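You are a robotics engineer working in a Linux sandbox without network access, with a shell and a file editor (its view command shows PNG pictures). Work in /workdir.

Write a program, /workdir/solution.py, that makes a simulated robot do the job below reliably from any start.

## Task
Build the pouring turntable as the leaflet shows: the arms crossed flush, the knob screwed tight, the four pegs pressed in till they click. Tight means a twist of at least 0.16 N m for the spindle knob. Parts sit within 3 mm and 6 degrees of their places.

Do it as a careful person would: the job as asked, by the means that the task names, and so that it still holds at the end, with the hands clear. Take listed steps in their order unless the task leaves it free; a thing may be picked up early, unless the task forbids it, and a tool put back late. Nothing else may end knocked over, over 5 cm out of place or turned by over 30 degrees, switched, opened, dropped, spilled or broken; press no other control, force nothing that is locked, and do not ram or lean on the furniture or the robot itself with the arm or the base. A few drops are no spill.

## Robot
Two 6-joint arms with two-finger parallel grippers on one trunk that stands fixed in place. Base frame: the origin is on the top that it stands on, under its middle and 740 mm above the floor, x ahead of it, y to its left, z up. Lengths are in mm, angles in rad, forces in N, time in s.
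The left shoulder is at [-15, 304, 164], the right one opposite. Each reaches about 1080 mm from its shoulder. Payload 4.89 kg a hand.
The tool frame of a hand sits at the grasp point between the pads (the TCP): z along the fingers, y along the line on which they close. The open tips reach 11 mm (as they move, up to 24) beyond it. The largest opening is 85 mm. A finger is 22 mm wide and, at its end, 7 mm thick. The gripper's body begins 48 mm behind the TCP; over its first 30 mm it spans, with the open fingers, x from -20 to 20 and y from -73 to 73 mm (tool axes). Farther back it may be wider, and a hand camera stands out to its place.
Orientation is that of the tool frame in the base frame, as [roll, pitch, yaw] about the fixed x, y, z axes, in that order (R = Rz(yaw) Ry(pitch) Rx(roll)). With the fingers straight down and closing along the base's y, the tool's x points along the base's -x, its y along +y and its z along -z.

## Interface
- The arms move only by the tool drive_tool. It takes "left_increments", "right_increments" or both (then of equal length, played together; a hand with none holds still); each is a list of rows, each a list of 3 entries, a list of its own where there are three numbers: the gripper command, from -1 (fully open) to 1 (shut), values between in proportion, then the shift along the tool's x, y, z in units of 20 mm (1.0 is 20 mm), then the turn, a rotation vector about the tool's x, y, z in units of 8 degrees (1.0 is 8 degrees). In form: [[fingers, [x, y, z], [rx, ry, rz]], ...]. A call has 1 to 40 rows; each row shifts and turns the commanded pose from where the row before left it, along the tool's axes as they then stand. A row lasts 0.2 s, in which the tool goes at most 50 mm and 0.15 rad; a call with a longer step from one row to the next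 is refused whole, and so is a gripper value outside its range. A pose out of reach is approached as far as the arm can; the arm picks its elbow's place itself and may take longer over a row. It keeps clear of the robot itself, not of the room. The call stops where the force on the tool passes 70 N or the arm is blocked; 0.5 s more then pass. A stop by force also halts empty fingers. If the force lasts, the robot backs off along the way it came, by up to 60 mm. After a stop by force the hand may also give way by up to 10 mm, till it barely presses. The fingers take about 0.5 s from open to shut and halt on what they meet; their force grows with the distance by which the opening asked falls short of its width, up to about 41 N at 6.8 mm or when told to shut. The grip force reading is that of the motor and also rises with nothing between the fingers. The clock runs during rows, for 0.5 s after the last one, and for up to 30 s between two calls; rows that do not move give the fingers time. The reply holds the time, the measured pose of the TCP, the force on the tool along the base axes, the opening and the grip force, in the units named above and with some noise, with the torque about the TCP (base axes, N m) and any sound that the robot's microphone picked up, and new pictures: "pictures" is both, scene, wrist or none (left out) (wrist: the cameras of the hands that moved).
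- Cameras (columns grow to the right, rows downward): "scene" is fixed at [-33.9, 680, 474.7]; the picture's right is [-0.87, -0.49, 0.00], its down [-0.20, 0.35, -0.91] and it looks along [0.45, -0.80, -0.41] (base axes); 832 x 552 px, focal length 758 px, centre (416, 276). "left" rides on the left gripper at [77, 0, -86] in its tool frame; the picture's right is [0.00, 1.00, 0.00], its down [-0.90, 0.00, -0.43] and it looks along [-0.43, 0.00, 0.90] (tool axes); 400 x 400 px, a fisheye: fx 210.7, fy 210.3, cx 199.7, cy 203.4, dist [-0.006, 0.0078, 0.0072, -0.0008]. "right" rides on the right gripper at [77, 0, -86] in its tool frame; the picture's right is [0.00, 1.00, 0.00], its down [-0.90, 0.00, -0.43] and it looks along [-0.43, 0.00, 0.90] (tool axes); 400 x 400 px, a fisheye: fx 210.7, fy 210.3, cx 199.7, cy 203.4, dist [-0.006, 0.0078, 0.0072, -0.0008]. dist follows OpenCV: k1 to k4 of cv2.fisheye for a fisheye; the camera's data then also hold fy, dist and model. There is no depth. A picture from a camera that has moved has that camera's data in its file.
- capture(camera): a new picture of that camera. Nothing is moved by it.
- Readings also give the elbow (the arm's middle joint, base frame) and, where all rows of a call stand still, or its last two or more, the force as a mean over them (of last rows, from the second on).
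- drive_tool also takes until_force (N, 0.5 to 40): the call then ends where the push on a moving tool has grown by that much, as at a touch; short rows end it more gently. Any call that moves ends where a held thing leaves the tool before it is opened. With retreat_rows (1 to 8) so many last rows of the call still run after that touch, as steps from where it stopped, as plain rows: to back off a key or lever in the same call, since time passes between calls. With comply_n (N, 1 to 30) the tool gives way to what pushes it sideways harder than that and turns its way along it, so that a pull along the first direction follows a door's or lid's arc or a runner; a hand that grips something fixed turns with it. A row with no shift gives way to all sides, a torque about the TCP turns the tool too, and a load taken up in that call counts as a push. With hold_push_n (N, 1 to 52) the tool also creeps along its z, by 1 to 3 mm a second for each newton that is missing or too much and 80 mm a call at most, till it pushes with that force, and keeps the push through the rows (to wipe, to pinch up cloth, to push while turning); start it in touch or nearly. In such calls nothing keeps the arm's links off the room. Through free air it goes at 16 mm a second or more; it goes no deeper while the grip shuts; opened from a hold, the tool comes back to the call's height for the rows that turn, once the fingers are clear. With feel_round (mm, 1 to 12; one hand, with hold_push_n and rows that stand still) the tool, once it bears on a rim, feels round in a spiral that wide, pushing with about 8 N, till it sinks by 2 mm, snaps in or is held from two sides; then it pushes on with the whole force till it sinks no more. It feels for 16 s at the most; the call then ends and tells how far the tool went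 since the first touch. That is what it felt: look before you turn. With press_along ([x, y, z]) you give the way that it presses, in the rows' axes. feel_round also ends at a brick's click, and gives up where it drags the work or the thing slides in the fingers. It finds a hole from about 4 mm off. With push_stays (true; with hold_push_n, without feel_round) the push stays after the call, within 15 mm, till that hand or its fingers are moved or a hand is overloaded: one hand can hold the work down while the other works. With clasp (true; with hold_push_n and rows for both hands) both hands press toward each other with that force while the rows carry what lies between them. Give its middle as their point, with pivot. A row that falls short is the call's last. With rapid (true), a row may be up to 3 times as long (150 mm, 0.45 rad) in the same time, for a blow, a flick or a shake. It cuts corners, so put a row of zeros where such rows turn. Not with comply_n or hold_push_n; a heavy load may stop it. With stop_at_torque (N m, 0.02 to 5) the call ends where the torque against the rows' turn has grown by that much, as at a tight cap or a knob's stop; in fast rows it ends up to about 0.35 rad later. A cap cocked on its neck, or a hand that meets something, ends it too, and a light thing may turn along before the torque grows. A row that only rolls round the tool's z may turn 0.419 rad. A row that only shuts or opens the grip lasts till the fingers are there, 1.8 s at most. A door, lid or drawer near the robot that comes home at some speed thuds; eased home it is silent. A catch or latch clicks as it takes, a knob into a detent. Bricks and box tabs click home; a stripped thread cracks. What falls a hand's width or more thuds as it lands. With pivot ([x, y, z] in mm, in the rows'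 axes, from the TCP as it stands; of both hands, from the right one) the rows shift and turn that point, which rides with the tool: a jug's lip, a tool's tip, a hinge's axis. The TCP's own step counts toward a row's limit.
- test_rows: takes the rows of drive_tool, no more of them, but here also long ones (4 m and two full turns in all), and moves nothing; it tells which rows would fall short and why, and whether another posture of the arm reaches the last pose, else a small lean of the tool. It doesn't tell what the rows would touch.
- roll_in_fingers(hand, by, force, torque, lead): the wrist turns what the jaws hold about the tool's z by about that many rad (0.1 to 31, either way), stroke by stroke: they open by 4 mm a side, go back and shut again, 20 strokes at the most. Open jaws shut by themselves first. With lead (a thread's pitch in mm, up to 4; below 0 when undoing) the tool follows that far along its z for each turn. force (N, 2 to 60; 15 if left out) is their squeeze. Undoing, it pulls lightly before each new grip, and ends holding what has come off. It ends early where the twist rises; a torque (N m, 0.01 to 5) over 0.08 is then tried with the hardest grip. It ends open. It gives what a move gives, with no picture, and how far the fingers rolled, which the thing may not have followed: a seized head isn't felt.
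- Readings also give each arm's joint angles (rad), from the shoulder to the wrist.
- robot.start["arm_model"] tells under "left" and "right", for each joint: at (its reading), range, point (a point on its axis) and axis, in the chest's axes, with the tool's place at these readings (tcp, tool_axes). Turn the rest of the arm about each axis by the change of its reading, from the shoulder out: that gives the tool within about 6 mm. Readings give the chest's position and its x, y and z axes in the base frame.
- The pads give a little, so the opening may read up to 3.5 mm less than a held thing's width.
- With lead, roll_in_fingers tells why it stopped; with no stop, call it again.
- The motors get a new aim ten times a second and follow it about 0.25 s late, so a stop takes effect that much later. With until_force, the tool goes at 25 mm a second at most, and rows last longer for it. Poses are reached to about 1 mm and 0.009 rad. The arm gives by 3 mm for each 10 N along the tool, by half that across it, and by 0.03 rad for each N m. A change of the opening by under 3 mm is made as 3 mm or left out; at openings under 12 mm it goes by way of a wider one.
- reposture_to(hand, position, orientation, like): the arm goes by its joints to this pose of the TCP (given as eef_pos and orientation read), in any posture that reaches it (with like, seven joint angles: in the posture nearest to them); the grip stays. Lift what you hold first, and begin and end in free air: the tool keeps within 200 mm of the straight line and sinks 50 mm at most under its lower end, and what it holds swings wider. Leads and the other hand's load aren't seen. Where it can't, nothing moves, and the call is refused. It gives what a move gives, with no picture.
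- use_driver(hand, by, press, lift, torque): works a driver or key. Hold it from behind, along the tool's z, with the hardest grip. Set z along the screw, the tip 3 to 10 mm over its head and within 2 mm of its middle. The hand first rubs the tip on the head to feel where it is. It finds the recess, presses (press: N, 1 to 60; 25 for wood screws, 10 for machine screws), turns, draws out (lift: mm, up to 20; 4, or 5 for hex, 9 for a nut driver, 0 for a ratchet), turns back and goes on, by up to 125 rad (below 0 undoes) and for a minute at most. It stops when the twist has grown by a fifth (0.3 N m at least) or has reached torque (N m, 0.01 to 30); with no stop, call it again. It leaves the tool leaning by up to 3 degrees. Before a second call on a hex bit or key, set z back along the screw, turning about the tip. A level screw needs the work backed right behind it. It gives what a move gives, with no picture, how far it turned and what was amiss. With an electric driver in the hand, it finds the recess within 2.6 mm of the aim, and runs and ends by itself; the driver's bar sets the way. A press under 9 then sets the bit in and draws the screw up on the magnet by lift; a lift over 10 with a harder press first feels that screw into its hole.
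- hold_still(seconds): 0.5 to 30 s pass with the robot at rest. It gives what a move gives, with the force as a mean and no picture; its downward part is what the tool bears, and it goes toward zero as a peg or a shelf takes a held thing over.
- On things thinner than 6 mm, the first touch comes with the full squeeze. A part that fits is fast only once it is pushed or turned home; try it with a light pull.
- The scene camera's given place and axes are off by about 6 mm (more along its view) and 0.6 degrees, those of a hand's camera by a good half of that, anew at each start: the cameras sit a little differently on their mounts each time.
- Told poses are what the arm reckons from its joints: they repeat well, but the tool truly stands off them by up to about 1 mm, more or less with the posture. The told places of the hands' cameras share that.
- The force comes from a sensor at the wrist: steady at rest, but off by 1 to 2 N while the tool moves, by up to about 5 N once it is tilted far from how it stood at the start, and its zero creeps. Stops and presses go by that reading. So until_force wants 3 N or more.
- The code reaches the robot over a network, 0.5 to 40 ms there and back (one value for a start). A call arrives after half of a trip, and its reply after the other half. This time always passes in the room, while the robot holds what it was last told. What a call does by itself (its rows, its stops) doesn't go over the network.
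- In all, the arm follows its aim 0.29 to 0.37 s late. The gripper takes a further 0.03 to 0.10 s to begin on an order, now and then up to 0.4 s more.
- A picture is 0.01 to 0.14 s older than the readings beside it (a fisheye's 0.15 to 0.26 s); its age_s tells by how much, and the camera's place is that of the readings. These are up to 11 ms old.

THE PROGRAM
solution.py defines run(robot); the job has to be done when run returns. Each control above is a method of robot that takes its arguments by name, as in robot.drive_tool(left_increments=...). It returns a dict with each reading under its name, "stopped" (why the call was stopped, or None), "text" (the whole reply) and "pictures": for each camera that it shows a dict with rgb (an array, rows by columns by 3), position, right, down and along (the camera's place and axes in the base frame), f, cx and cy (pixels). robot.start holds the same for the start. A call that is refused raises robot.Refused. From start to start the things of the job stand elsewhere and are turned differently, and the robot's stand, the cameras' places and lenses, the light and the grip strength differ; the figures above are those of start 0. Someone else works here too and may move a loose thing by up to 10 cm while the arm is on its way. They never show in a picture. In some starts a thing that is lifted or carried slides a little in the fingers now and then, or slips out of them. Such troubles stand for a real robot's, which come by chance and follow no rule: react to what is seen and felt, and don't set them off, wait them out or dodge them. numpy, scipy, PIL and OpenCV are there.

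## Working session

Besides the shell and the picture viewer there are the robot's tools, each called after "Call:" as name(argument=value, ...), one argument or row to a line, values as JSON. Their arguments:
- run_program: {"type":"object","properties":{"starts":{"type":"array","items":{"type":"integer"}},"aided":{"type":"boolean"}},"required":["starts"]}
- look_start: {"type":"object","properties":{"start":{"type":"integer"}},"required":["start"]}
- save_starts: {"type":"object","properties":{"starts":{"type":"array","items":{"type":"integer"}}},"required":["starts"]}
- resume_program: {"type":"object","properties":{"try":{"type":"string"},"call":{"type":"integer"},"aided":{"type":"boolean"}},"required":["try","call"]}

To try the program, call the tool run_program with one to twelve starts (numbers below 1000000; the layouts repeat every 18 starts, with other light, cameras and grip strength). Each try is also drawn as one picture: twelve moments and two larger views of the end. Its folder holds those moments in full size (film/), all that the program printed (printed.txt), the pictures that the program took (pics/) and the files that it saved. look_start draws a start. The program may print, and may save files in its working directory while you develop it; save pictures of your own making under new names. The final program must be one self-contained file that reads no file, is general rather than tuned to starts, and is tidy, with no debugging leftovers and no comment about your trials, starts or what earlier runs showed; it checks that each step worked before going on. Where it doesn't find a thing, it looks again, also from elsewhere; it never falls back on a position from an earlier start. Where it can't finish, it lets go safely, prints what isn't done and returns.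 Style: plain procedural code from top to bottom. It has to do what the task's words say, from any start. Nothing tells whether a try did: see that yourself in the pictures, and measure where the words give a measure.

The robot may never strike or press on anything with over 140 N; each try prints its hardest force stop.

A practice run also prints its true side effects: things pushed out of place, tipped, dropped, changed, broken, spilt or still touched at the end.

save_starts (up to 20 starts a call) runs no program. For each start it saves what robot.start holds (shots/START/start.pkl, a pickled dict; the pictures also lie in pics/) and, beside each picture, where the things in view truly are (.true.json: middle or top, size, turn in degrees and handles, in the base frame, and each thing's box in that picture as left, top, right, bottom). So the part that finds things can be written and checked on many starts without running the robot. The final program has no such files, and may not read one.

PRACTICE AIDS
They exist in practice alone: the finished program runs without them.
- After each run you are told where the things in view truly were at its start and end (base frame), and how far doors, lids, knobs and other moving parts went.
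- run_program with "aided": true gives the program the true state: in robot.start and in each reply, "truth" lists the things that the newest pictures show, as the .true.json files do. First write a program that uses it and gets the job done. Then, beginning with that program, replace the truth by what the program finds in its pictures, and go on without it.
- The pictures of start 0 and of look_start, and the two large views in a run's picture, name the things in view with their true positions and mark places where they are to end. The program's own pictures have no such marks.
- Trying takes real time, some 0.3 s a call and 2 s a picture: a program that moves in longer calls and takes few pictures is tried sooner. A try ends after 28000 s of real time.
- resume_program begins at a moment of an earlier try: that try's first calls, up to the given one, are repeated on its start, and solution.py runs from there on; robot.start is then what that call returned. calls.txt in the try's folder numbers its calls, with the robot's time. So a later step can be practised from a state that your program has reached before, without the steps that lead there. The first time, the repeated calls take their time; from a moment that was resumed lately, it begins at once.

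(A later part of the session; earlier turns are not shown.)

```bash
cd /workdir && cat src/a_head.py src/b_vision.py
```

```text
"""Builds the pouring turntable with the left arm, guided by that hand's camera.

A place is a 4 x 4 matrix in the base frame, in mm. A part's own frame lies at the middle of its
bounding box, with z up as the part sits in the finished turntable and x along an arm.
"""
import itertools

import cv2
import numpy as np
from scipy.optimize import least_squares
from scipy.spatial.transform import Rotation

BEARING, HUB, BLACK, TEAL, COLLAR = 'ball bearing', 'hub disc', 'black arm', 'teal arm', 'nylon collar'
FOOT, KNOB, PEG = 'foot', 'knob', 'peg'
ARMS = (BLACK, TEAL)

# The kit. Sizes are along x, y, z; a seat is the height of a part's middle in the turntable.
SIZE = {FOOT: (170, 170, 98), BEARING: (32, 32, 12), HUB: (56, 56, 16), BLACK: (260, 26, 16),
        TEAL: (260, 26, 16), COLLAR: (28, 28, 10), KNOB: (38, 38, 25), PEG: (18, 18, 34)}
SEAT = {BEARING: 40, HUB: 54, BLACK: 70, TEAL: 70, COLLAR: 83, KNOB: 101, PEG: 84}
SPINDLE_TOP = 98
ARM_TOP = 78
PEG_CIRCLE = 112
NOTCH = 26.9
TRAY_FLOOR = 4
THREAD_PITCH = 1.25
KNOB_TORQUE = 0.22

# Round bodies as (radius, z) of their rims, and the circles that show on a part as (x, radius, z).
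RIMS = {FOOT: [(84.85, -49), (84.85, -37.6), (83.8, -36.6)], BEARING: [(16, -6), (16, 6)],
        HUB: [(28, -8), (28, 8)], COLLAR: [(14, -5), (14, 5)], KNOB: [(18.8, 0), (18.8, 10.5)],
        PEG: [(8.85, -5.8), (8.85, 14), (7.9, 16), (5.7, 17)]}
CIRCLES = {BEARING: [(0, 16, 6), (0, 13.35, 6), (0, 8.95, 6), (0, 6.15, 6)], HUB: [(0, 6.15, 8)],
           COLLAR: [(0, 14, 5), (0, 6.2, 5)],
           BLACK: [(-PEG_CIRCLE, 4.15, 8), (0, 6.15, 0), (PEG_CIRCLE, 4.15, 8)],
           TEAL: [(-PEG_CIRCLE, 4.15, 8), (0, 6.15, 8), (PEG_CIRCLE, 4.15, 8)]}

# Gripping: the TCP's height over a part's middle, and how far from its middle an arm is taken.
GRIP_HEIGHT = {BEARING: 19.5, HUB: 14.5, BLACK: 18, TEAL: 18, COLLAR: 20.5, KNOB: 22.5, PEG: 23}
ARM_GRIP = 32
TRAVEL = 170

# How a peg leans outward, in degrees: as it enters its hole, and as it is pressed, since the arm then dips.
PEG_LEAN = -14
PRESS_LEAN = 2.5

# The axes that the robot's arms swing about, and how far their wrists stand out sideways.
SWING_AXIS = {'left': np.array([60, 420]), 'right': np.array([60, -420])}
WRIST_OFFSET = 134

# Places of the hand (x, y, z, yaw) from which its camera covers the table.
LOOKOUTS = [(330, 0, 240, 0), (320, 270, 200, 0), (290, -300, 200, -np.pi / 2), (290, -120, 200, -np.pi / 2),
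            (400, -200, 200, -np.pi / 2), (230, 60, 220, -np.pi / 2), (330, 170, 200, -np.pi / 2),
            (330, -420, 200, -np.pi / 2)]

state = {}


class Unfinished(Exception):
    """A step can't be done."""


# ---------------------------------------------------------------- geometry

def place(position=(0, 0, 0), turn=(0, 0, 0)):
    matrix = np.eye(4)
    matrix[:3, :3] = Rotation.from_rotvec(np.array(turn, float)).as_matrix()
    matrix[:3, 3] = position
    return matrix


def apply(matrix, points):
    return np.asarray(points, float) @ matrix[:3, :3].T + matrix[:3, 3]


def inverse(matrix):
    return np.linalg.inv(matrix)


def shifted(matrix, shift):
    return place(shift) @ matrix


def heading(matrix):
    return np.arctan2(matrix[1, 0], matrix[0, 0])


def tilt(matrix):
    return np.arccos(np.clip(matrix[2, 2], -1, 1))


def circle(x, radius, z, count):
    angle = np.arange(count) * 2 * np.pi / count
    return np.stack([x + radius * np.cos(angle), radius * np.sin(angle), np.full(count, float(z))], 1)


def tool_place(reading, hand='left'):
    matrix = place(reading[hand + '_eef_pos'])
    matrix[:3, :3] = Rotation.from_euler('xyz', reading[hand + '_orientation']).as_matrix()
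    return matrix


# ---------------------------------------------------------------- pictures

def told_mount(reading):
    """The hand camera's place in the tool's frame, as the robot tells it."""
    picture = reading['pictures']['left']
    camera = place(picture['position'])
    axes = np.array([picture['right'], picture['down'], picture['along']], float).T
    camera[:3, :3] = Rotation.from_matrix(axes).as_matrix()
    return inverse(tool_place(reading)) @ camera


def make_view(reading):
    """What is needed of a reply's hand picture: its lens, the tool, colours and gradients."""
    picture = reading['pictures']['left']
    rgb = cv2.GaussianBlur(np.asarray(picture['rgb'], np.float32), (0, 0), 0.6)
    if state['white'] is None:
        pixels = rgb[20:230, 60:340].reshape(-1, 3)
        state['white'] = np.median(pixels[pixels.sum(1) >= np.median(pixels.sum(1))], 0)
    slopes = [cv2.Scharr(rgb, -1, dx, 1 - dx, scale=1 / 32) for dx in (1, 0)]
    return {'lens': picture, 'rgb': rgb, 'slopes': slopes, 'tool': tool_place(reading),
            'gap': reading['left_finger_gap']}


def camera_place(view, mount=None):
    return view['tool'] @ (state['mount'] if mount is None else mount)


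def project(view, points, mount=None):
    local = apply(inverse(camera_place(view, mount)), points)
    lens = view['lens']
    off_axis = np.hypot(local[..., 0], local[..., 1]) + 1e-9
    angle = np.arctan2(off_axis, local[..., 2])
    bent = angle * (1 + sum(k * angle ** (2 * i + 2) for i, k in enumerate(lens['dist'])))
    return local[..., :2] * (bent / off_axis)[..., None] * [lens['f'], lens['fy']] + [lens['cx'], lens['cy']]


def in_sight(view, points):
    """Which points lie in the picture and not behind the gripper."""
    pixels = project(view, points)
    inside = (np.abs(pixels - 200).max(-1) < 195) & (np.linalg.norm(pixels - 200, axis=-1) < 212)
    to_tool = inverse(view['tool'])
    eye, local = apply(to_tool, camera_place(view)[:3, 3]), apply(to_tool, points)
    run = np.maximum(eye[0] - local[..., 0], 1e-6)
    for face in (12, 0, -12):
        share = (eye[0] - face) / run
        y, z = (eye[i] + share * (local[..., i] - eye[i]) for i in (1, 2))
        finger = (np.abs(y) > view['gap'] / 2 - 1.5) & (np.abs(y) < view['gap'] / 2 + 45 - z)
        palm = z < np.where(np.abs(y) > 7, -25, -53)
        inside &= ~((share < 1.02) & (z < finger_reach(view['gap']) + 2) & (finger | palm))
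    return inside


def finger_reach(opening):
    """How far the fingertips stand out beyond the TCP."""
    return np.interp(opening, [20, 40, 56, 70, 85], [24, 22.5, 20, 16.5, 11.5])


def sample(image, pixels):
    flat = pixels.reshape(-1, pixels.shape[-2], 2).astype(np.float32)
    return cv2.remap(image, flat, None, cv2.INTER_CUBIC).reshape(*pixels.shape[:-1], 3)


def likeness(name, rgb):
    """How much a colour, taken against the table's, is that of the part: 0 to 1."""
    logs = np.log(np.maximum(rgb, 4) / state['white'])
    red, blue, light = logs[..., 0] - logs[..., 1], logs[..., 2] - logs[..., 1], logs.mean(-1)

    def ramp(value, none, full):
        return np.clip((value - none) / (full - none), 0, 1)

    grey = ramp(np.hypot(red + 0.03, blue - 0.05), 0.3, 0.18)
    if name == FOOT:
        return ramp(blue, 0.12, 0.2) * ramp(light, -0.25, -0.5) * ramp(red, -0.5, -0.3)
    if name == TEAL:
        return ramp(red, -0.25, -0.45) * ramp(blue, 0.35, 0.22)
    if name == HUB:
        return ramp(blue, -0.25, -0.45) * ramp(red, 0.6, 0.45) * ramp(red, 0, 0.1)
    if name == PEG:
        return ramp(red, 0.35, 0.55) * ramp(blue, -0.1, -0.25)
    if name == BEARING:
        return ramp(red, 0.08, 0.3) * ramp(blue + 0.3 * red, -0.15, -0.02)
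    if name == COLLAR:
        return grey * ramp(light, -1.0, 0.2)
    return grey * ramp(light, -0.4, -1.2)


def top_view(view, name, middle, half, step):
    """The part's likeness over a level square about middle, and that square's points."""
    ticks = np.arange(-half, half + step / 2, step)
    points = np.stack(np.broadcast_arrays(ticks[None, :], ticks[:, None], 0.0), -1) + middle
    seen = in_sight(view, points)
    return likeness(name, sample(view['rgb'], project(view, points))) * seen, seen, points


def candidates(view, name, middle, half):
    """The likeliest places of an upright part at middle's height, within half of middle."""
    length, width, _ = SIZE[name]
    step = 3 if width > 60 or name in ARMS else 1.5
    border = int((length / 2 + 12) / step)
    image, seen, points = top_view(view, name, middle, half + border * step, step)
    image, seen = image.astype(np.float32), seen.astype(np.float32)
    y, x = np.mgrid[-border:border + 1, -border:border + 1] * step
    yaws = np.radians(np.arange(-90, 90, 3)) if name in ARMS else [0.0]
    scores = []
    for yaw in yaws:
        along, across = x * np.cos(yaw) + y * np.sin(yaw), y * np.cos(yaw) - x * np.sin(yaw)
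        if name in ARMS:
            outside = np.maximum(np.abs(along) - length / 2, np.abs(across) - width / 2)
        else:
            outside = np.hypot(x, y) - width / 2
        body = (outside < -1) & ((np.hypot(x, y) > 7) | (name not in (BEARING, COLLAR)))
        zones = [body, (outside > 3) & (outside < 11)]
        if name == COLLAR:
            zones[1] = zones[1] + 12.0 * (np.hypot(x, y) < 4.5)
        means = []
        for zone in zones:
            kernel = (zone / zone.sum()).astype(np.float32)
            means.append(cv2.filter2D(image, -1, kernel) / np.maximum(cv2.filter2D(seen, -1, kernel), 0.6))
        scores.append((means[0] - means[1])[border:-border, border:-border])
    best, which = np.max(scores, 0), np.argmax(scores, 0)
    peaks = np.argwhere((best >= cv2.dilate(best, np.ones((9, 9)))) & (best > 0.08))
    peaks = sorted(map(tuple, peaks), key=lambda peak: -best[peak])[:6]
    return [place(points[border:, border:][peak], (0, 0, yaws[which[peak]])) for peak in peaks]


# ---------------------------------------------------------------- fitting a part's edges

def edge_points(name, eye):
    """Points on the edges that show from eye, and the edges' directions, in the part's frame."""
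    half = np.array(SIZE[name]) / 2
    if name in ARMS:
        corners = np.array([(x, y, z) for x in (-1, 1) for y in (-1, 1) for z in (-1, 1)]) * half
    else:
        corners = np.vstack([circle(0, radius, z, 8 if name == KNOB else 72) for radius, z in RIMS[name]])
    look = corners.mean(0) - eye
    side = np.linalg.svd(look[None])[2][1:]
    flat = (corners - eye) @ side.T / ((corners - eye) @ look)[:, None]
    loop = corners[cv2.convexHull((flat * 1e5).astype(np.float32), returnPoints=False).ravel()]
    steps = np.roll(loop, -1, 0) - loop
    ends = np.cumsum(np.linalg.norm(steps, axis=1))
    count = 120 if half[0] > 60 else 56
    stations = (np.arange(count) + 0.5) * ends[-1] / count
    index = np.searchsorted(ends, stations)
    directions = [steps[index] / np.linalg.norm(steps[index], axis=1)[:, None]]
    points = [loop[index] + steps[index] - directions[0] * (ends[index] - stations)[:, None]]
    if name in (BEARING, COLLAR):
        points, directions = [points[0][::3]], [directions[0][::3]]
    for x, radius, z in CIRCLES.get(name, []) if abs(eye[2]) > half[2] + 0.2 * np.hypot(*eye[:2]) else []:
        points.append(circle(x, radius, np.sign(eye[2]) * z, 24))
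        directions.append(np.cross([0, 0, 1], circle(0, 1, 0, 24)))
    if name == BLACK:
        notched = np.abs(points[0][:, 0]) < NOTCH / 2
        points[0][notched, 2] = np.minimum(points[0][notched, 2], 0)
        points.append(np.array([(x, y, half[2]) for x in (-NOTCH / 2, NOTCH / 2) for y in np.linspace(-10, 10, 8)]))
        directions.append(np.tile([0, 1, 0], (16, 1)))
    return np.vstack(points), np.vstack(directions)


def edge_normals(view, points, directions):
    """The pixels of points on edges, and the edges' normals in the picture."""
    pixels = project(view, points)
    along = project(view, points + 0.1 * directions) - pixels
    return pixels, along[:, ::-1] * [1, -1] / (np.linalg.norm(along, axis=1)[:, None] + 1e-9)


def edge_strength(view, pixels, normals):
    """The colour's slope across the edges, less that along them, at rows of pixels for each."""
    right, down = (sample(slope, pixels) for slope in view['slopes'])
    x, y = normals[:, None, :1], normals[:, None, 1:]
    return np.linalg.norm(right * x + down * y, axis=-1), np.linalg.norm(right * y - down * x, axis=-1)


def match_edges(view, name, where, reach, search=0):
    """Pairs the edge points with the picture's edges within reach, after the best common shift."""
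    points, directions = edge_points(name, apply(inverse(where), camera_place(view)[:3, 3]))
    keep = in_sight(view, apply(where, points))
    if name in ARMS and KNOB not in state['to do']:
        keep &= np.abs(points[:, 0]) > 30
    points = points[keep]
    pixels, normals = edge_normals(view, apply(where, points), directions[keep] @ where[:3, :3].T)
    if len(points) < 12:
        return points[:0], pixels[:0], normals[:0], np.zeros(0, bool)
    if search:
        shifts = np.mgrid[-search:search + 1, -search:search + 1].reshape(2, -1).T
        across, along = edge_strength(view, pixels[:, None] + shifts, normals)
        score = (np.maximum(across - along, 0) / (across + 8)).mean(0)
        pixels = pixels + shifts[np.argmax(score - 0.002 * np.linalg.norm(shifts, axis=1))]
    offsets = np.arange(-reach - 0.25, reach + 0.3, 0.25)
    across, along = edge_strength(view, pixels[:, None] + offsets[:, None] * normals[:, None], normals)
    peak = (across[:, 1:-1] >= across[:, :-2]) & (across[:, 1:-1] > across[:, 2:])
    merit = peak * across[:, 1:-1] / (across[:, 1:-1] + 8) * np.exp(-0.3 * (offsets[1:-1] / reach) ** 2)
    rows, best = np.arange(len(points)), merit.argmax(1) + 1
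    before, top, after = (across[rows, best + i] for i in (-1, 0, 1))
    offset = offsets[best] + 0.125 * np.clip((before - after) / (before - 2 * top + after - 1e-9), -1, 1)
    clear = peak[rows, best - 1] & (top > 3) & (top > 1.3 * along[rows, best])
    return points, pixels + offset[:, None] * normals, normals, clear


def edge_errors(view, where, match, mount=None):
    points, pixels, normals, _ = match
    return ((project(view, apply(where, points), mount) - pixels) * normals).sum(1)


def fit(name, guess, views, slack, search=5):
    """The place near guess that best explains the edges, and the share of them that it explains.

    slack tells how far the place may shift along and turn about its own axes.
    """
    slack, change, where = np.array(slack, float), np.zeros(6), guess
    free = slack > 0

    def moved(values):
        change[free] = values * slack[free]
        return guess @ place(change[:3], change[3:])

    def errors(values):
        found = np.concatenate([edge_errors(view, moved(values), match)[match[3]]
                                for view, match in zip(views, matches)])
        softened = np.sign(found) * scale * np.sqrt(np.log1p((found / scale) ** 2))
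        return np.concatenate([softened / (0.08 * np.sqrt(len(found))), values])

    values = np.zeros(free.sum())
    for reach, scale, shift in ((2.5, 1.5, search), (2.0, 0.6, 0), (1.25, 0.35, 0)):
        matches = [match_edges(view, name, where, reach, shift) for view in views]
        if sum(match[3].sum() for match in matches) < 12:
            return guess, 0.0
        values = least_squares(errors, values, diff_step=None, max_nfev=25, xtol=1e-4, ftol=1e-4).x
        where = moved(values)
    good = [match[3] & (np.abs(edge_errors(view, where, match)) < 0.8) for view, match in zip(views, matches)]
    return where, float(np.concatenate(good).mean())


def slid_along(view, name, where, reach):
    """An arm's place shifted along it to where its holes and ends show best."""
    points, directions = edge_points(name, apply(inverse(where), camera_place(view)[:3, 3]))
    crosswise = np.abs(directions[:, 0]) < 0.98
    shifts = np.arange(-reach, reach + 0.1, 0.5)[:, None] * [1, 0, 0]
    tried = apply(where, points[crosswise] + shifts[:, None]).reshape(-1, 3)
    pixels, normals = edge_normals(view, tried, np.tile(directions[crosswise] @ where[:3, :3].T, (len(shifts), 1)))
    across, along = edge_strength(view, pixels[:, None], normals)
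    scores = (np.maximum(across - along, 0) / (across + 5))[:, 0] * in_sight(view, tried)
    return where @ place(shifts[scores.reshape(len(shifts), -1).mean(1).argmax()])


def coloured(view, name, where):
    """The mean likeness over the part's upper face."""
    length, width, height = SIZE[name]
    if name in ARMS:
        points = np.linspace([-100, 0, height / 2], [100, 0, height / 2], 20)
    else:
        radius, z = RIMS[name][-1]
        points = circle(0, 0.7 * radius, z, 20)
    points = apply(where, points)
    points = points[in_sight(view, points)]
    return float(likeness(name, sample(view['rgb'], project(view, points))).mean()) if len(points) > 3 else 0.0


def fit_mount(views, foot, depth):
    """How the hand camera sits on the tool, from views of the foot's rim and a guess of depth.

    Gives the edges' median error in pixels, the camera's place in the tool's frame and the foot's place.
    """
    scale = np.array([3, 3, 5, 0.01, 0.01, 0.01, 10, 10])
    told = told_mount(state['robot'].start)

    def places(values):
        values = values * scale
        return told @ place(values[:3], values[3:6]), shifted(foot, [*values[6:], 0])

    def errors(values):
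        mount, where = places(values)
        found = [edge_errors(view, where, match, mount)[match[3]] for view, match in zip(views, matches)]
        return np.concatenate(found + [0.3 * values])

    values = np.array([0, 0, depth, 0, 0, 0, 0, 0]) / scale
    for reach, search in ((3, 10), (2.5, 0), (1.5, 0)):
        state['mount'], where = places(values)
        matches = [match_edges(view, FOOT, where, reach, search) for view in views]
        result = least_squares(errors, values, loss='soft_l1', f_scale=0.3)
        values = result.x
    return (float(np.median(np.abs(result.fun))), *places(values))
```

```bash
cd /workdir && cat src/c_motion.py src/d_find.py
```

```text
# ---------------------------------------------------------------- moving

def tool():
    return tool_place(state['reading'])


def down(position, yaw, lean=0.0):
    """A place of the tool with the fingers down. At yaw 0 the camera is on the robot's side."""
    return place(position, (0, 0, yaw)) @ np.diag([-1.0, 1, -1, 1]) @ place(turn=(0, lean, 0))


def at_height(where, z):
    return shifted(where, (0, 0, z - where[2, 3]))


def wrap(angle, period=2 * np.pi):
    return (angle + period / 2) % period - period / 2


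def hand_yaw(where):
    return np.arctan2(-where[0, 1], where[1, 1])


def wrist_angle(where):
    """The left arm's last joint with the hand at a place."""
    x, y = where[:2, 3] - SWING_AXIS['left']
    return wrap(hand_yaw(where) - np.arctan2(y, x) - np.arcsin(WRIST_OFFSET / np.hypot(x, y)))


def grip_command(opening):
    return float(np.clip(1 - 2 * opening / 85, -1, 1))


def rows_through(start, goals, step, turn=0.14, hand='left'):
    """Rows along straight lines through the goals, turning the way that the wrist's range allows."""
    rows = []
    for goal in goals:
        spin = wrap(hand_yaw(goal) - hand_yaw(start))
        if hand == 'left':
            spin += 2 * np.pi * round((wrist_angle(goal) - wrist_angle(start) - spin) / (2 * np.pi))
        rest = Rotation.from_matrix((inverse(place(turn=(0, 0, spin)) @ start) @ goal)[:3, :3]).as_rotvec()
        shift = goal[:3, 3] - start[:3, 3]
        count = int(np.ceil(max(np.linalg.norm(shift) / step, (abs(spin) + np.linalg.norm(rest)) / turn, 1)))
        before = start
        for share in np.arange(1, count + 1) / count:
            after = place(turn=(0, 0, share * spin)) @ start @ place(turn=share * rest)
            after[:3, 3] = start[:3, 3] + share * shift
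            change, before = inverse(before) @ after, after
            rotation = Rotation.from_matrix(change[:3, :3]).as_rotvec(degrees=True)
            rows.append([grip_command(state['opening']), (change[:3, 3] / 20).tolist(), (rotation / 8).tolist()])
        start = goal
    return rows


def move(goals, opening=None, step=40, rest=1, loaded=False, **options):
    """Drives the left hand through the goals and rests for some rows; gives the last reply.

    A loaded hand stands off its aim, so it goes on from that aim and not from where it is.
    """
    if opening is not None:
        state['opening'] = opening
    start = state['aim'] if loaded else tool()
    rows = rows_through(start, goals, step) + [[grip_command(state['opening']), [0, 0, 0], [0, 0, 0]]] * rest
    for first in range(0, len(rows), 40):
        last = first + 40 >= len(rows)
        asked = {key: value for key, value in options.items() if last or key != 'pictures'}
        state['reading'] = state['robot'].drive_tool(left_increments=rows[first:first + 40], **asked)
        if state['reading']['stopped']:
            break
    ended_early = state['reading']['stopped'] or 'hold_push_n' in options
    state['aim'] = tool() if ended_early else (goals[-1] if goals else start)
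    return state['reading']


def distance(first, second):
    return np.linalg.norm(first[:3, 3] - second[:3, 3])


def look(goals=(), rest=2, **options):
    """Goes through the goals, lets the hand come to rest and gives its camera's view."""
    reading = move(list(goals), rest=rest, pictures='wrist', **options)
    if 'left' not in (reading['pictures'] or {}):
        reading = {**reading, 'pictures': state['robot'].capture(camera='left')['pictures']}
    return make_view(reading)


def way_to(goal):
    """Goals that lead the hand to a place at a height that clears everything on the table."""
    here = tool()
    if np.linalg.norm(here[:2, 3] - goal[:2, 3]) < 8 and abs(wrap(hand_yaw(here) - hand_yaw(goal))) < 0.2:
        return [goal]
    height = max(TRAVEL, min(here[2, 3], goal[2, 3]))
    return ([at_height(here, height)] * int(here[2, 3] < height - 5)
            + [at_height(goal, height)] * int(goal[2, 3] < height - 5) + [goal])


def reachable(goals):
    if any(abs(wrist_angle(goal)) > 2.9 for goal in goals):
        return False
    rows = rows_through(tool(), goals, step=120, turn=0.5)
    return 'would fall short' not in state['robot'].test_rows(left_increments=rows[:40])['text']


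def park_right_arm():
    """Swings the idle arm round to the side, out of the working arm's way."""
    start = tool_place(state['reading'], 'right')
    first = state['reading']['right_joint angles'][0]
    goals = [at_height(start, 235)]
    for angle in np.linspace(first, -2.7, 11)[1:]:
        xy = SWING_AXIS['right'] + apply(place(turn=(0, 0, angle)), (430, WRIST_OFFSET, 0))[:2]
        goals.append(down((*xy, 235), hand_yaw(start) + angle - first))
    rows = rows_through(start, goals, step=48, hand='right')
    for first in range(0, len(rows), 40):
        state['reading'] = state['robot'].drive_tool(right_increments=rows[first:first + 40])


# ---------------------------------------------------------------- finding things

def lookout(spot, **options):
    return look(way_to(down(spot[:3], spot[3])), **options)


def view_middle(view, z):
    """The point at height z in the middle of the picture's free part."""
    eye = camera_place(view)
    ray = eye[:3, :3] @ (0, -0.3, 1)
    return eye[:3, 3] + ray * (z - eye[2, 3]) / ray[2]


def best_fit(name, guesses, view, slack, search):
    """The best of the fits from some guesses; the knob's eight corners may point any way."""
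    if name == KNOB:
        guesses = [guess @ place(turn=(0, 0, turn)) for guess in guesses for turn in np.radians([0, 15, 30])]
        slack = (*slack[:5], 0.2)
    return max((fit(name, guess, [view], slack, search) for guess in guesses), key=lambda result: result[1])


def fit_upright(name, guess, view, search=5):
    """Fits a part that lies level at guess's height, within some pixels of guess."""
    if name not in ARMS:
        return best_fit(name, [guess], view, (5, 5, 0, 0, 0, 0), search)
    slack = (5, 5, 0, 0, 0, 0.06)
    best = guess, 0.0
    for side, turn in itertools.product((0, -7, 7), (0, -0.05, 0.05)):
        where = fit(name, guess @ place((0, side, 0), (0, 0, turn)), [view], slack, search)[0]
        found = fit(name, slid_along(view, name, where, 16 * search), [view], slack, 0)
        best = max(best, found, key=lambda result: result[1])
        if best[1] > 0.8:
            break
    return best


def spot_parts(view, name, floor):
    """The places of upright parts of one kind that show in a view, the surest first."""
    height = SIZE[name][2]
    top = RIMS[name][-1][1] if name in RIMS else height / 2
    found = []
    for guess in candidates(view, name, view_middle(view, floor + height / 2 + top), 200):
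        where, quality = fit_upright(name, shifted(guess, (0, 0, -top)), view)
        if quality > 0.62 and coloured(view, name, where) > (0.3 if name in ARMS else 0.6):
            found.append((quality, where))
    kept = []
    for _, where in sorted(found, key=lambda item: -item[0]):
        if all(distance(where, other) > 12 for other in kept):
            kept.append(where)
    return kept


def note_parts(view):
    """Takes in where the loose parts lie that show in a view."""
    for name in dict.fromkeys(state['to do']):
        found = [where for where in spot_parts(view, name, 7 if name == PEG else TRAY_FLOOR)
                 if np.linalg.norm(where[:2, 3] - state['foot'][:2, 3]) > 20]
        if name == PEG:
            found += [old for old in state['loose'][name] if all(distance(old, new) > 12 for new in found)]
        if found:
            state['loose'][name] = found if name == PEG else found[:1]


def find_part(name):
    """Takes a part's place from the notes, or else looks for it, beginning near where it was last seen."""
    near = state['last seen'].get(name, LOOKOUTS[1 if name in ARMS else 2][:2])
    for spot in sorted(LOOKOUTS, key=lambda spot: np.linalg.norm(np.subtract(spot[:2], near))):
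        if state['loose'][name]:
            break
        note_parts(lookout(spot, opening=85))
    if not state['loose'][name]:
        raise Unfinished(f"the {name} can't be found")
    where = state['loose'][name].pop(0)
    state['last seen'][name] = where[:2, 3]
    return where


def find_foot():
    for spot in LOOKOUTS:
        view = lookout(spot)
        for guess in candidates(view, FOOT, view_middle(view, 12), 200):
            where, quality = fit(FOOT, at_height(guess, 49), [view], (10, 10, 10, 0, 0, 0))
            if quality > 0.6 and coloured(view, FOOT, where) > 0.4:
                state['foot'] = at_height(where, 49)
                return
    raise Unfinished("the foot can't be found")


def calibrate_camera():
    """Looks at the foot from all round to learn how the camera sits on the hand."""
    for _ in range(3):
        state['mount'] = told_mount(state['robot'].start)
        find_foot()
        views = []
        for yaw, lean, reach, side in ((0, 0, 120, 0), (0, -0.35, 125, 0), (-1, 0, 200, 0), (-2, 0.3, 150, 0),
                                       (-3, 0, 125, 0), (-2, 0, 125, 50), (-1, 0, 125, -50), (0, 0, 200, 0),
                                       (1, 0, 130, 0)):
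            goal = down((*state['foot'][:2, 3], 0), yaw, lean) @ place((0, side, -reach))
            views.append(look([goal]))
        fits = [fit_mount(views, state['foot'], depth) for depth in (-9, -6, -3, 0, 3, 6, 9)]
        error, state['mount'], state['foot'] = min(fits, key=lambda result: result[0])
        if error < 0.23:
            return
    raise Unfinished("the hand's camera can't be calibrated")


def see_foot(view):
    """Brings the foot's place up to date; tells whether it shows where it was."""
    where, quality = fit(FOOT, state['foot'], [view], (4, 4, 0, 0, 0, 0), 6)
    if quality > 0.45:
        state['foot'] = where
    return quality > 0.45
```

```bash
cd /workdir && cat src/e_steps.py
```

```text
# ---------------------------------------------------------------- picking up

def grip_at(name, where, yaw):
    """The tool's place for taking an upright part; an arm's middle comes to lie under the camera."""
    back = ARM_GRIP if name in ARMS else 0
    return down(where[:3, 3], yaw) @ place((-back, 0, -GRIP_HEIGHT[name]))


def finger_room(name, where, yaw):
    """How far the open fingers would stay from the other loose parts."""
    fingers = apply(grip_at(name, where, yaw), [(0, side * (SIZE[name][1] / 2 + 13), 0) for side in (-1, 1)])
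    room = 25.0
    for other, places in state['loose'].items():
        for there in places:
            if distance(there, where) > 10:
                local = np.abs(apply(inverse(there), fingers)[:, :2])
                local[:, 0] = np.maximum(local[:, 0] - (SIZE[other][0] - SIZE[other][1]) / 2, 0)
                room = min(room, np.linalg.norm(local, axis=1).min() - SIZE[other][1] / 2 - 13)
    return room


def choose_yaw(name, where, avoid):
    """A heading of the hand that reaches the part and leaves the fingers room."""
    if name in ARMS:
        yaws = [wrap(heading(where), np.pi), wrap(heading(where), np.pi) - np.pi]
    else:
        yaws = sorted(np.radians(np.arange(-255, 105, 15)),
                      key=lambda yaw: 6 * abs(yaw + np.pi / 2) - min(finger_room(name, where, yaw), 15))
    yaws = sorted(yaws, key=lambda yaw: sum(abs(wrap(yaw - bad, np.pi)) < 0.5 for bad in avoid))
    for yaw in yaws:
        grip = grip_at(name, where, yaw)
        if reachable(way_to(shifted(grip, (0, 0, 45))) + [grip]):
            return yaw
    raise Unfinished(f'the {name} lies out of reach')


def gripping(name):
    return state['opening'] == 0 and abs(state['reading']['left_finger_gap'] - SIZE[name][1] + 1) < 4.5


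def in_tool(name, view, where):
    """A part's place in the tool's frame, with its x turned as near to the hand's heading as its shape allows."""
    held = inverse(view['tool']) @ where
    turn = heading(down((0, 0, 0), 0) @ held)
    return held @ place(turn=(0, 0, (wrap(turn, np.pi) if name in ARMS else 0) - turn))


def let_go(name):
    move([], opening=SIZE[name][1] + 14, rest=3)
    move([at_height(tool(), 150)], step=20, rest=0)


def reach_round(name, where, blocked):
    """Brings the open fingers down round a part; gives its place if they are ready to close on it."""
    yaw = choose_yaw(name, where, blocked)
    above = look(way_to(shifted(grip_at(name, where, yaw), (0, 0, 45))), opening=SIZE[name][1] + (7 if blocked else 14))
    where, quality = fit_upright(name, where, above, 10)
    if quality < 0.55 or coloured(above, name, where) < 0.15:
        return None
    if name in ARMS:
        yaw += wrap(heading(where) - yaw, np.pi)
    grip = grip_at(name, where, yaw)
    move([shifted(grip, (0, 0, 35))], rest=0)
    if move([grip], step=10, rest=0, until_force=8)['stopped']:
        blocked.append(yaw)
        move([shifted(tool(), (0, 0, 3))])
    near = look()
    where, quality = fit_upright(name, where, near, 3)
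    raised = fit(name, where, [above, near], (3, 3, 3, 0, 0, 0), 0)[0]
    if abs(raised[2, 3] - where[2, 3]) > 2.5:
        where, quality = fit_upright(name, raised, near, 3)
    off = tool()[:3, 3] - grip_at(name, where, yaw)[:3, 3]
    if quality > 0.45 and np.linalg.norm(off[:2]) < 3 and off[2] < (2.5 if len(blocked) < 3 else 9):
        return where
    if quality > 0.45:
        state['loose'][name].insert(0, where)
    move([shifted(tool(), (0, 0, 45))])
    return None


def pick_up(name):
    """Takes a part and lifts it a little; gives its place in the tool's frame."""
    blocked = []
    for _ in range(10):
        where = reach_round(name, find_part(name), blocked)
        if where is None:
            continue
        view = look(opening=0, rest=4)
        state['taken at'] = tool()
        held = in_tool(name, view, fit_upright(name, where, view, 4)[0])
        if gripping(name):
            move([shifted(tool(), (0, 0, 20))], step=8, rest=0)
        if gripping(name):
            return held
        let_go(name)
    raise Unfinished(f"the {name} can't be picked up")


def see_held(name, view, held):
    """The part's place in the tool's frame, and whether it shows well. An arm that slides also dips."""
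    before = view['tool'] @ held
    guesses = [shifted(before, (0, 0, -slide)) @ place(turn=(0, np.radians(dip) * (name in ARMS), 0))
               for slide, dip in ((0, 0), (2, -2), (4, -4), (6, -6), (-1.5, 3), (-3, 6))]
    where, quality = best_fit(name, guesses, view, (0.4, 0.4, 1.2, 0.003, 0.015, 0.01), 0)
    if quality < 0.6 or abs(where[2, 3] - before[2, 3]) < 1.3:
        where, quality = best_fit(name, [before], view, (1, 1, 0, 0, 0, 0.02), 0)
    return (in_tool(name, view, where) if quality > 0.5 else held), gripping(name) and quality > 0.5


def put_back(name):
    """Sets a held part down again where it was taken from; one that is stuck stays where it is."""
    if gripping(name) and not move([at_height(tool(), TRAVEL)], step=5, rest=0, until_force=15)['stopped']:
        move(way_to(shifted(state['taken at'], (0, 0, 30))))
        move([state['taken at']], step=5, rest=0, until_force=4)
    let_go(name)


# ---------------------------------------------------------------- the spindle

def on_spindle(z, yaw):
    return place((*state['foot'][:2, 3], z), (0, 0, yaw))


def carrying(held, where):
    """The tool's place that brings a held part to where."""
    return where @ inverse(held)


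def see_arm(name, view, yaw):
    """An arm's place on the spindle, looked for about a heading and then all round; None if it doesn't show."""
    for span in (9, 90):
        guesses = [on_spindle(SEAT[name], yaw + turn) for turn in np.radians(np.arange(-span, span + 1, 3))]
        guesses = [guess for guess in guesses if coloured(view, name, guess) > 0.3]
        if guesses:
            where, quality = best_fit(name, guesses, view, (0.4, 0.4, 0.5, 0.005, 0.015, 0.06), 0)
            if quality > 0.45:
                return where
    return None


def hover_over_spindle(name, held, yaw):
    """Holds a part just over the spindle; gives its place in the tool's frame, or None if the grip is lost."""
    top = SPINDLE_TOP + SIZE[name][2] / 2
    for _ in range(3):
        view = look(way_to(carrying(held, on_spindle(top + 25, yaw))))
        held, well_held = see_held(name, view, held)
        if not well_held:
            return None
        if not see_foot(view):
            find_foot()
            continue
        black = see_arm(BLACK, view, state['cross']) if name == TEAL else None
        if black is not None:
            state['cross'] = heading(black)
            yaw += wrap(state['cross'] + np.pi / 2 - yaw, np.pi)
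        held, well_held = see_held(name, look([carrying(held, on_spindle(top + 6, yaw))]), held)
        move([carrying(held, on_spindle(top + 2, yaw))])
        return held if well_held else None
    raise Unfinished("the foot doesn't stay in sight")


def over_seat(name, held):
    return (tool() @ held)[2, 3] - SEAT[name]


def lower(name, held, force):
    """Lowers a held part toward its seat till it touches."""
    move([shifted(tool(), (0, 0, -4 - over_seat(name, held)))], step=2.5, rest=0, until_force=force)


def slide_down(name, held):
    """Works a part down the spindle, feeling round where it catches; gives its place in the tool's frame."""
    for attempt, force in enumerate((4, 7, 4, 4, 4)):
        if attempt > 1:
            move([], rest=3, hold_push_n=6, feel_round=3)
        lower(name, held, force)
        held = see_held(name, look(), held)[0]
        if over_seat(name, held) < 2 or not gripping(name):
            break
    return held


def shows_seated(name, yaw):
    """Looks whether a part lies at its seat; one that shows higher up the spindle is noted as loose."""
    view = look(way_to(down(on_spindle(150, 0)[:3, 3], yaw)))
    see_foot(view)
    guesses = [on_spindle(z, yaw) for z in np.arange(SEAT[name], SPINDLE_TOP + 14, 3)]
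    where, quality = best_fit(name, guesses, view, (0.5, 0.5, 2, 0, 0, 0.06 * (name in ARMS)), 0)
    if quality < 0.6 or coloured(view, name, where) < 0.3:
        return False
    if where[2, 3] > SEAT[name] + 2.5:
        state['loose'][name] = [where]
    return where[2, 3] <= SEAT[name] + 2.5


def thread_on(name):
    """Takes a ring or an arm and slides it down the spindle; tells whether it lies at its seat."""
    yaw = {BLACK: state['cross'], TEAL: state['cross'] + np.pi / 2}.get(name, -np.pi / 2)
    held = pick_up(name)
    for _ in range(3):
        held = hover_over_spindle(name, held, yaw)
        if held is None:
            break
        held = slide_down(name, held)
        if not gripping(name):
            break
        if over_seat(name, held) < 2:
            let_go(name)
            return True
        move([shifted(tool(), (0, 0, SPINDLE_TOP + 25 - SEAT[name] - over_seat(name, held)))], step=8)
    put_back(name)
    return shows_seated(name, yaw)


def screw_on_knob():
    """Takes the knob, sets it on the thread and screws it down; tells whether it is tight."""
    yaw = -np.pi / 4
    held = hover_over_spindle(KNOB, pick_up(KNOB), yaw)
    if held is None:
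        put_back(KNOB)
        shows_seated(KNOB, yaw)
        return False
    lower(KNOB, held, 4)
    for _ in range(6):
        state['reading'] = state['robot'].roll_in_fingers(hand='left', by=12, lead=THREAD_PITCH, torque=KNOB_TORQUE)
        tight = 'rose to the torque' in state['reading']['text']
        if tight:
            break
    screwed_down = over_seat(KNOB, held) < 2.5
    let_go(KNOB)
    if not tight or not (screwed_down or shows_seated(KNOB, yaw)):
        raise Unfinished("the knob doesn't screw down tight")
    return True


# ---------------------------------------------------------------- the pegs

def hole_place(arm, yaw):
    """The top of the arm's end hole toward a heading, with x pointing outward."""
    flip = np.pi * (abs(wrap(heading(arm) - yaw)) > np.pi / 2)
    top = arm @ place(turn=(0, 0, flip)) @ place((PEG_CIRCLE, 0, SIZE[BLACK][2] / 2))
    return place((*top[:2, 3], ARM_TOP), (0, 0, heading(top)))


def peg_over(hole, held, out, z, lean):
    """The tool's place with the peg's tip out and z from the hole, its top leaning outward."""
    peg = hole @ place((out, 0, z), (0, np.radians(lean), 0)) @ place((0, 0, SIZE[PEG][2] / 2))
    return carrying(held, peg)


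def choose_twist(hole, held):
    """A turn of the hand about the peg with which the arm reaches the hole."""
    for angle in np.radians([0, 25, -25, 50, -50]):
        twist = place(turn=(0, 0, angle))
        goals = [peg_over(hole, held @ twist, 0, z, lean) for z, lean in ((24, 0), (-7, PEG_LEAN), (-20, PRESS_LEAN))]
        if reachable(way_to(goals[0]) + goals[1:]):
            return twist
    raise Unfinished("a peg's hole is out of reach")


def tip_depth(held):
    return ARM_TOP - apply(tool() @ held, (0, 0, -SIZE[PEG][2] / 2))[2]


def force_in(frame):
    return frame[:3, :3].T @ state['reading']['left_force']


def enter_hole(hole, held):
    """Dips the leaning stem's edge into the hole, slides it to the wall and rights it."""
    move([peg_over(hole, held, 2.5, 6, PEG_LEAN)], step=8, rest=2)
    zero = force_in(hole)
    move([peg_over(hole, held, 2.5, -5, PEG_LEAN)], step=3, rest=0)
    for out in np.arange(1.2, -2.5, -0.7):
        move([peg_over(hole, held, out, -6.5, PEG_LEAN)], loaded=True, rest=2)
        if force_in(hole)[0] - zero[0] > 3.5:
            break
    move([peg_over(hole, held, out + 0.6 * share, -6.5 - 2.5 * share, PEG_LEAN + (PRESS_LEAN - PEG_LEAN) * share)
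          for share in np.linspace(0, 1, 8)[1:]], loaded=True)
    move([peg_over(hole, held, out + 1, -18, PRESS_LEAN)], step=2, loaded=True, rest=0, until_force=4)
    move([], rest=2)
    return tip_depth(held) - 0.45 * (force_in(hole)[2] - zero[2]) > 8.5


def press_home():
    """Presses the peg down step by step; tells whether it clicked."""
    for _ in range(12):
        reading = move([shifted(state['aim'], (0, 0, -2))], loaded=True, rest=2)
        if 'snap' in reading['text']:
            return True
        if reading['left_force'][2] > 24:
            break
    return False


def find_hole(quarter, view=None):
    """The hole at a quarter of the cross, brought up to date by a view if its arm shows there."""
    name, yaw = ARMS[quarter % 2], state['cross'] + quarter * np.pi / 2
    arm = None if view is None else see_arm(name, view, yaw)
    if arm is not None:
        state['cross'] += wrap(heading(arm) - yaw, np.pi)
    return hole_place(on_spindle(SEAT[name], yaw) if arm is None else arm, yaw)


def set_peg(quarter):
    """Takes a peg and presses it into the hole at a quarter of the cross; tells whether it clicked."""
    held = pick_up(PEG)
    for _ in range(8):
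        expected = find_hole(quarter)
        twist = choose_twist(expected, held)
        view = look(way_to(peg_over(expected, held @ twist, 0, 24, 0)))
        held, well_held = see_held(PEG, view, held)
        if not well_held:
            break
        see_foot(view)
        hole = find_hole(quarter, view)
        if distance(hole, expected) > 15:
            continue
        if enter_hole(hole, held @ twist) and press_home():
            move([shifted(state['aim'], (0, 0, 16))], step=3, loaded=True)
            let_go(PEG)
            return True
        move([shifted(state['aim'], (0, 0, 30))], step=5, loaded=True, rest=0)
    put_back(PEG)
    return False


# ---------------------------------------------------------------- the job

def fit_part(name):
    """One go at the next part; tells whether it then sits in its place."""
    if name == PEG:
        return set_peg(len(state['to do']) - 2)
    return screw_on_knob() if name == KNOB else thread_on(name)


def build():
    move(way_to(down(LOOKOUTS[0][:3], 0)))
    park_right_arm()
    calibrate_camera()
    while state['to do']:
        name = state['to do'][0]
        if not any(fit_part(name) for _ in range(4)):
            raise Unfinished(f"the {name} doesn't go into its place")
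        state['to do'].pop(0)


def run(robot):
    order = [BEARING, HUB, BLACK, TEAL, COLLAR, KNOB, PEG, PEG, PEG, PEG]
    state.update({'robot': robot, 'reading': robot.start, 'opening': 85, 'white': None, 'cross': -np.pi / 4,
                  'to do': order, 'loose': {name: [] for name in order}, 'last seen': {}})
    try:
        build()
    except (Unfinished, robot.Refused) as trouble:
        print(f"Not finished: {trouble}. Still to fit: {', '.join(state['to do'])}.")
        if gripping(state['to do'][0]):
            put_back(state['to do'][0])
    move(way_to(down(LOOKOUTS[0][:3], 0)))
```

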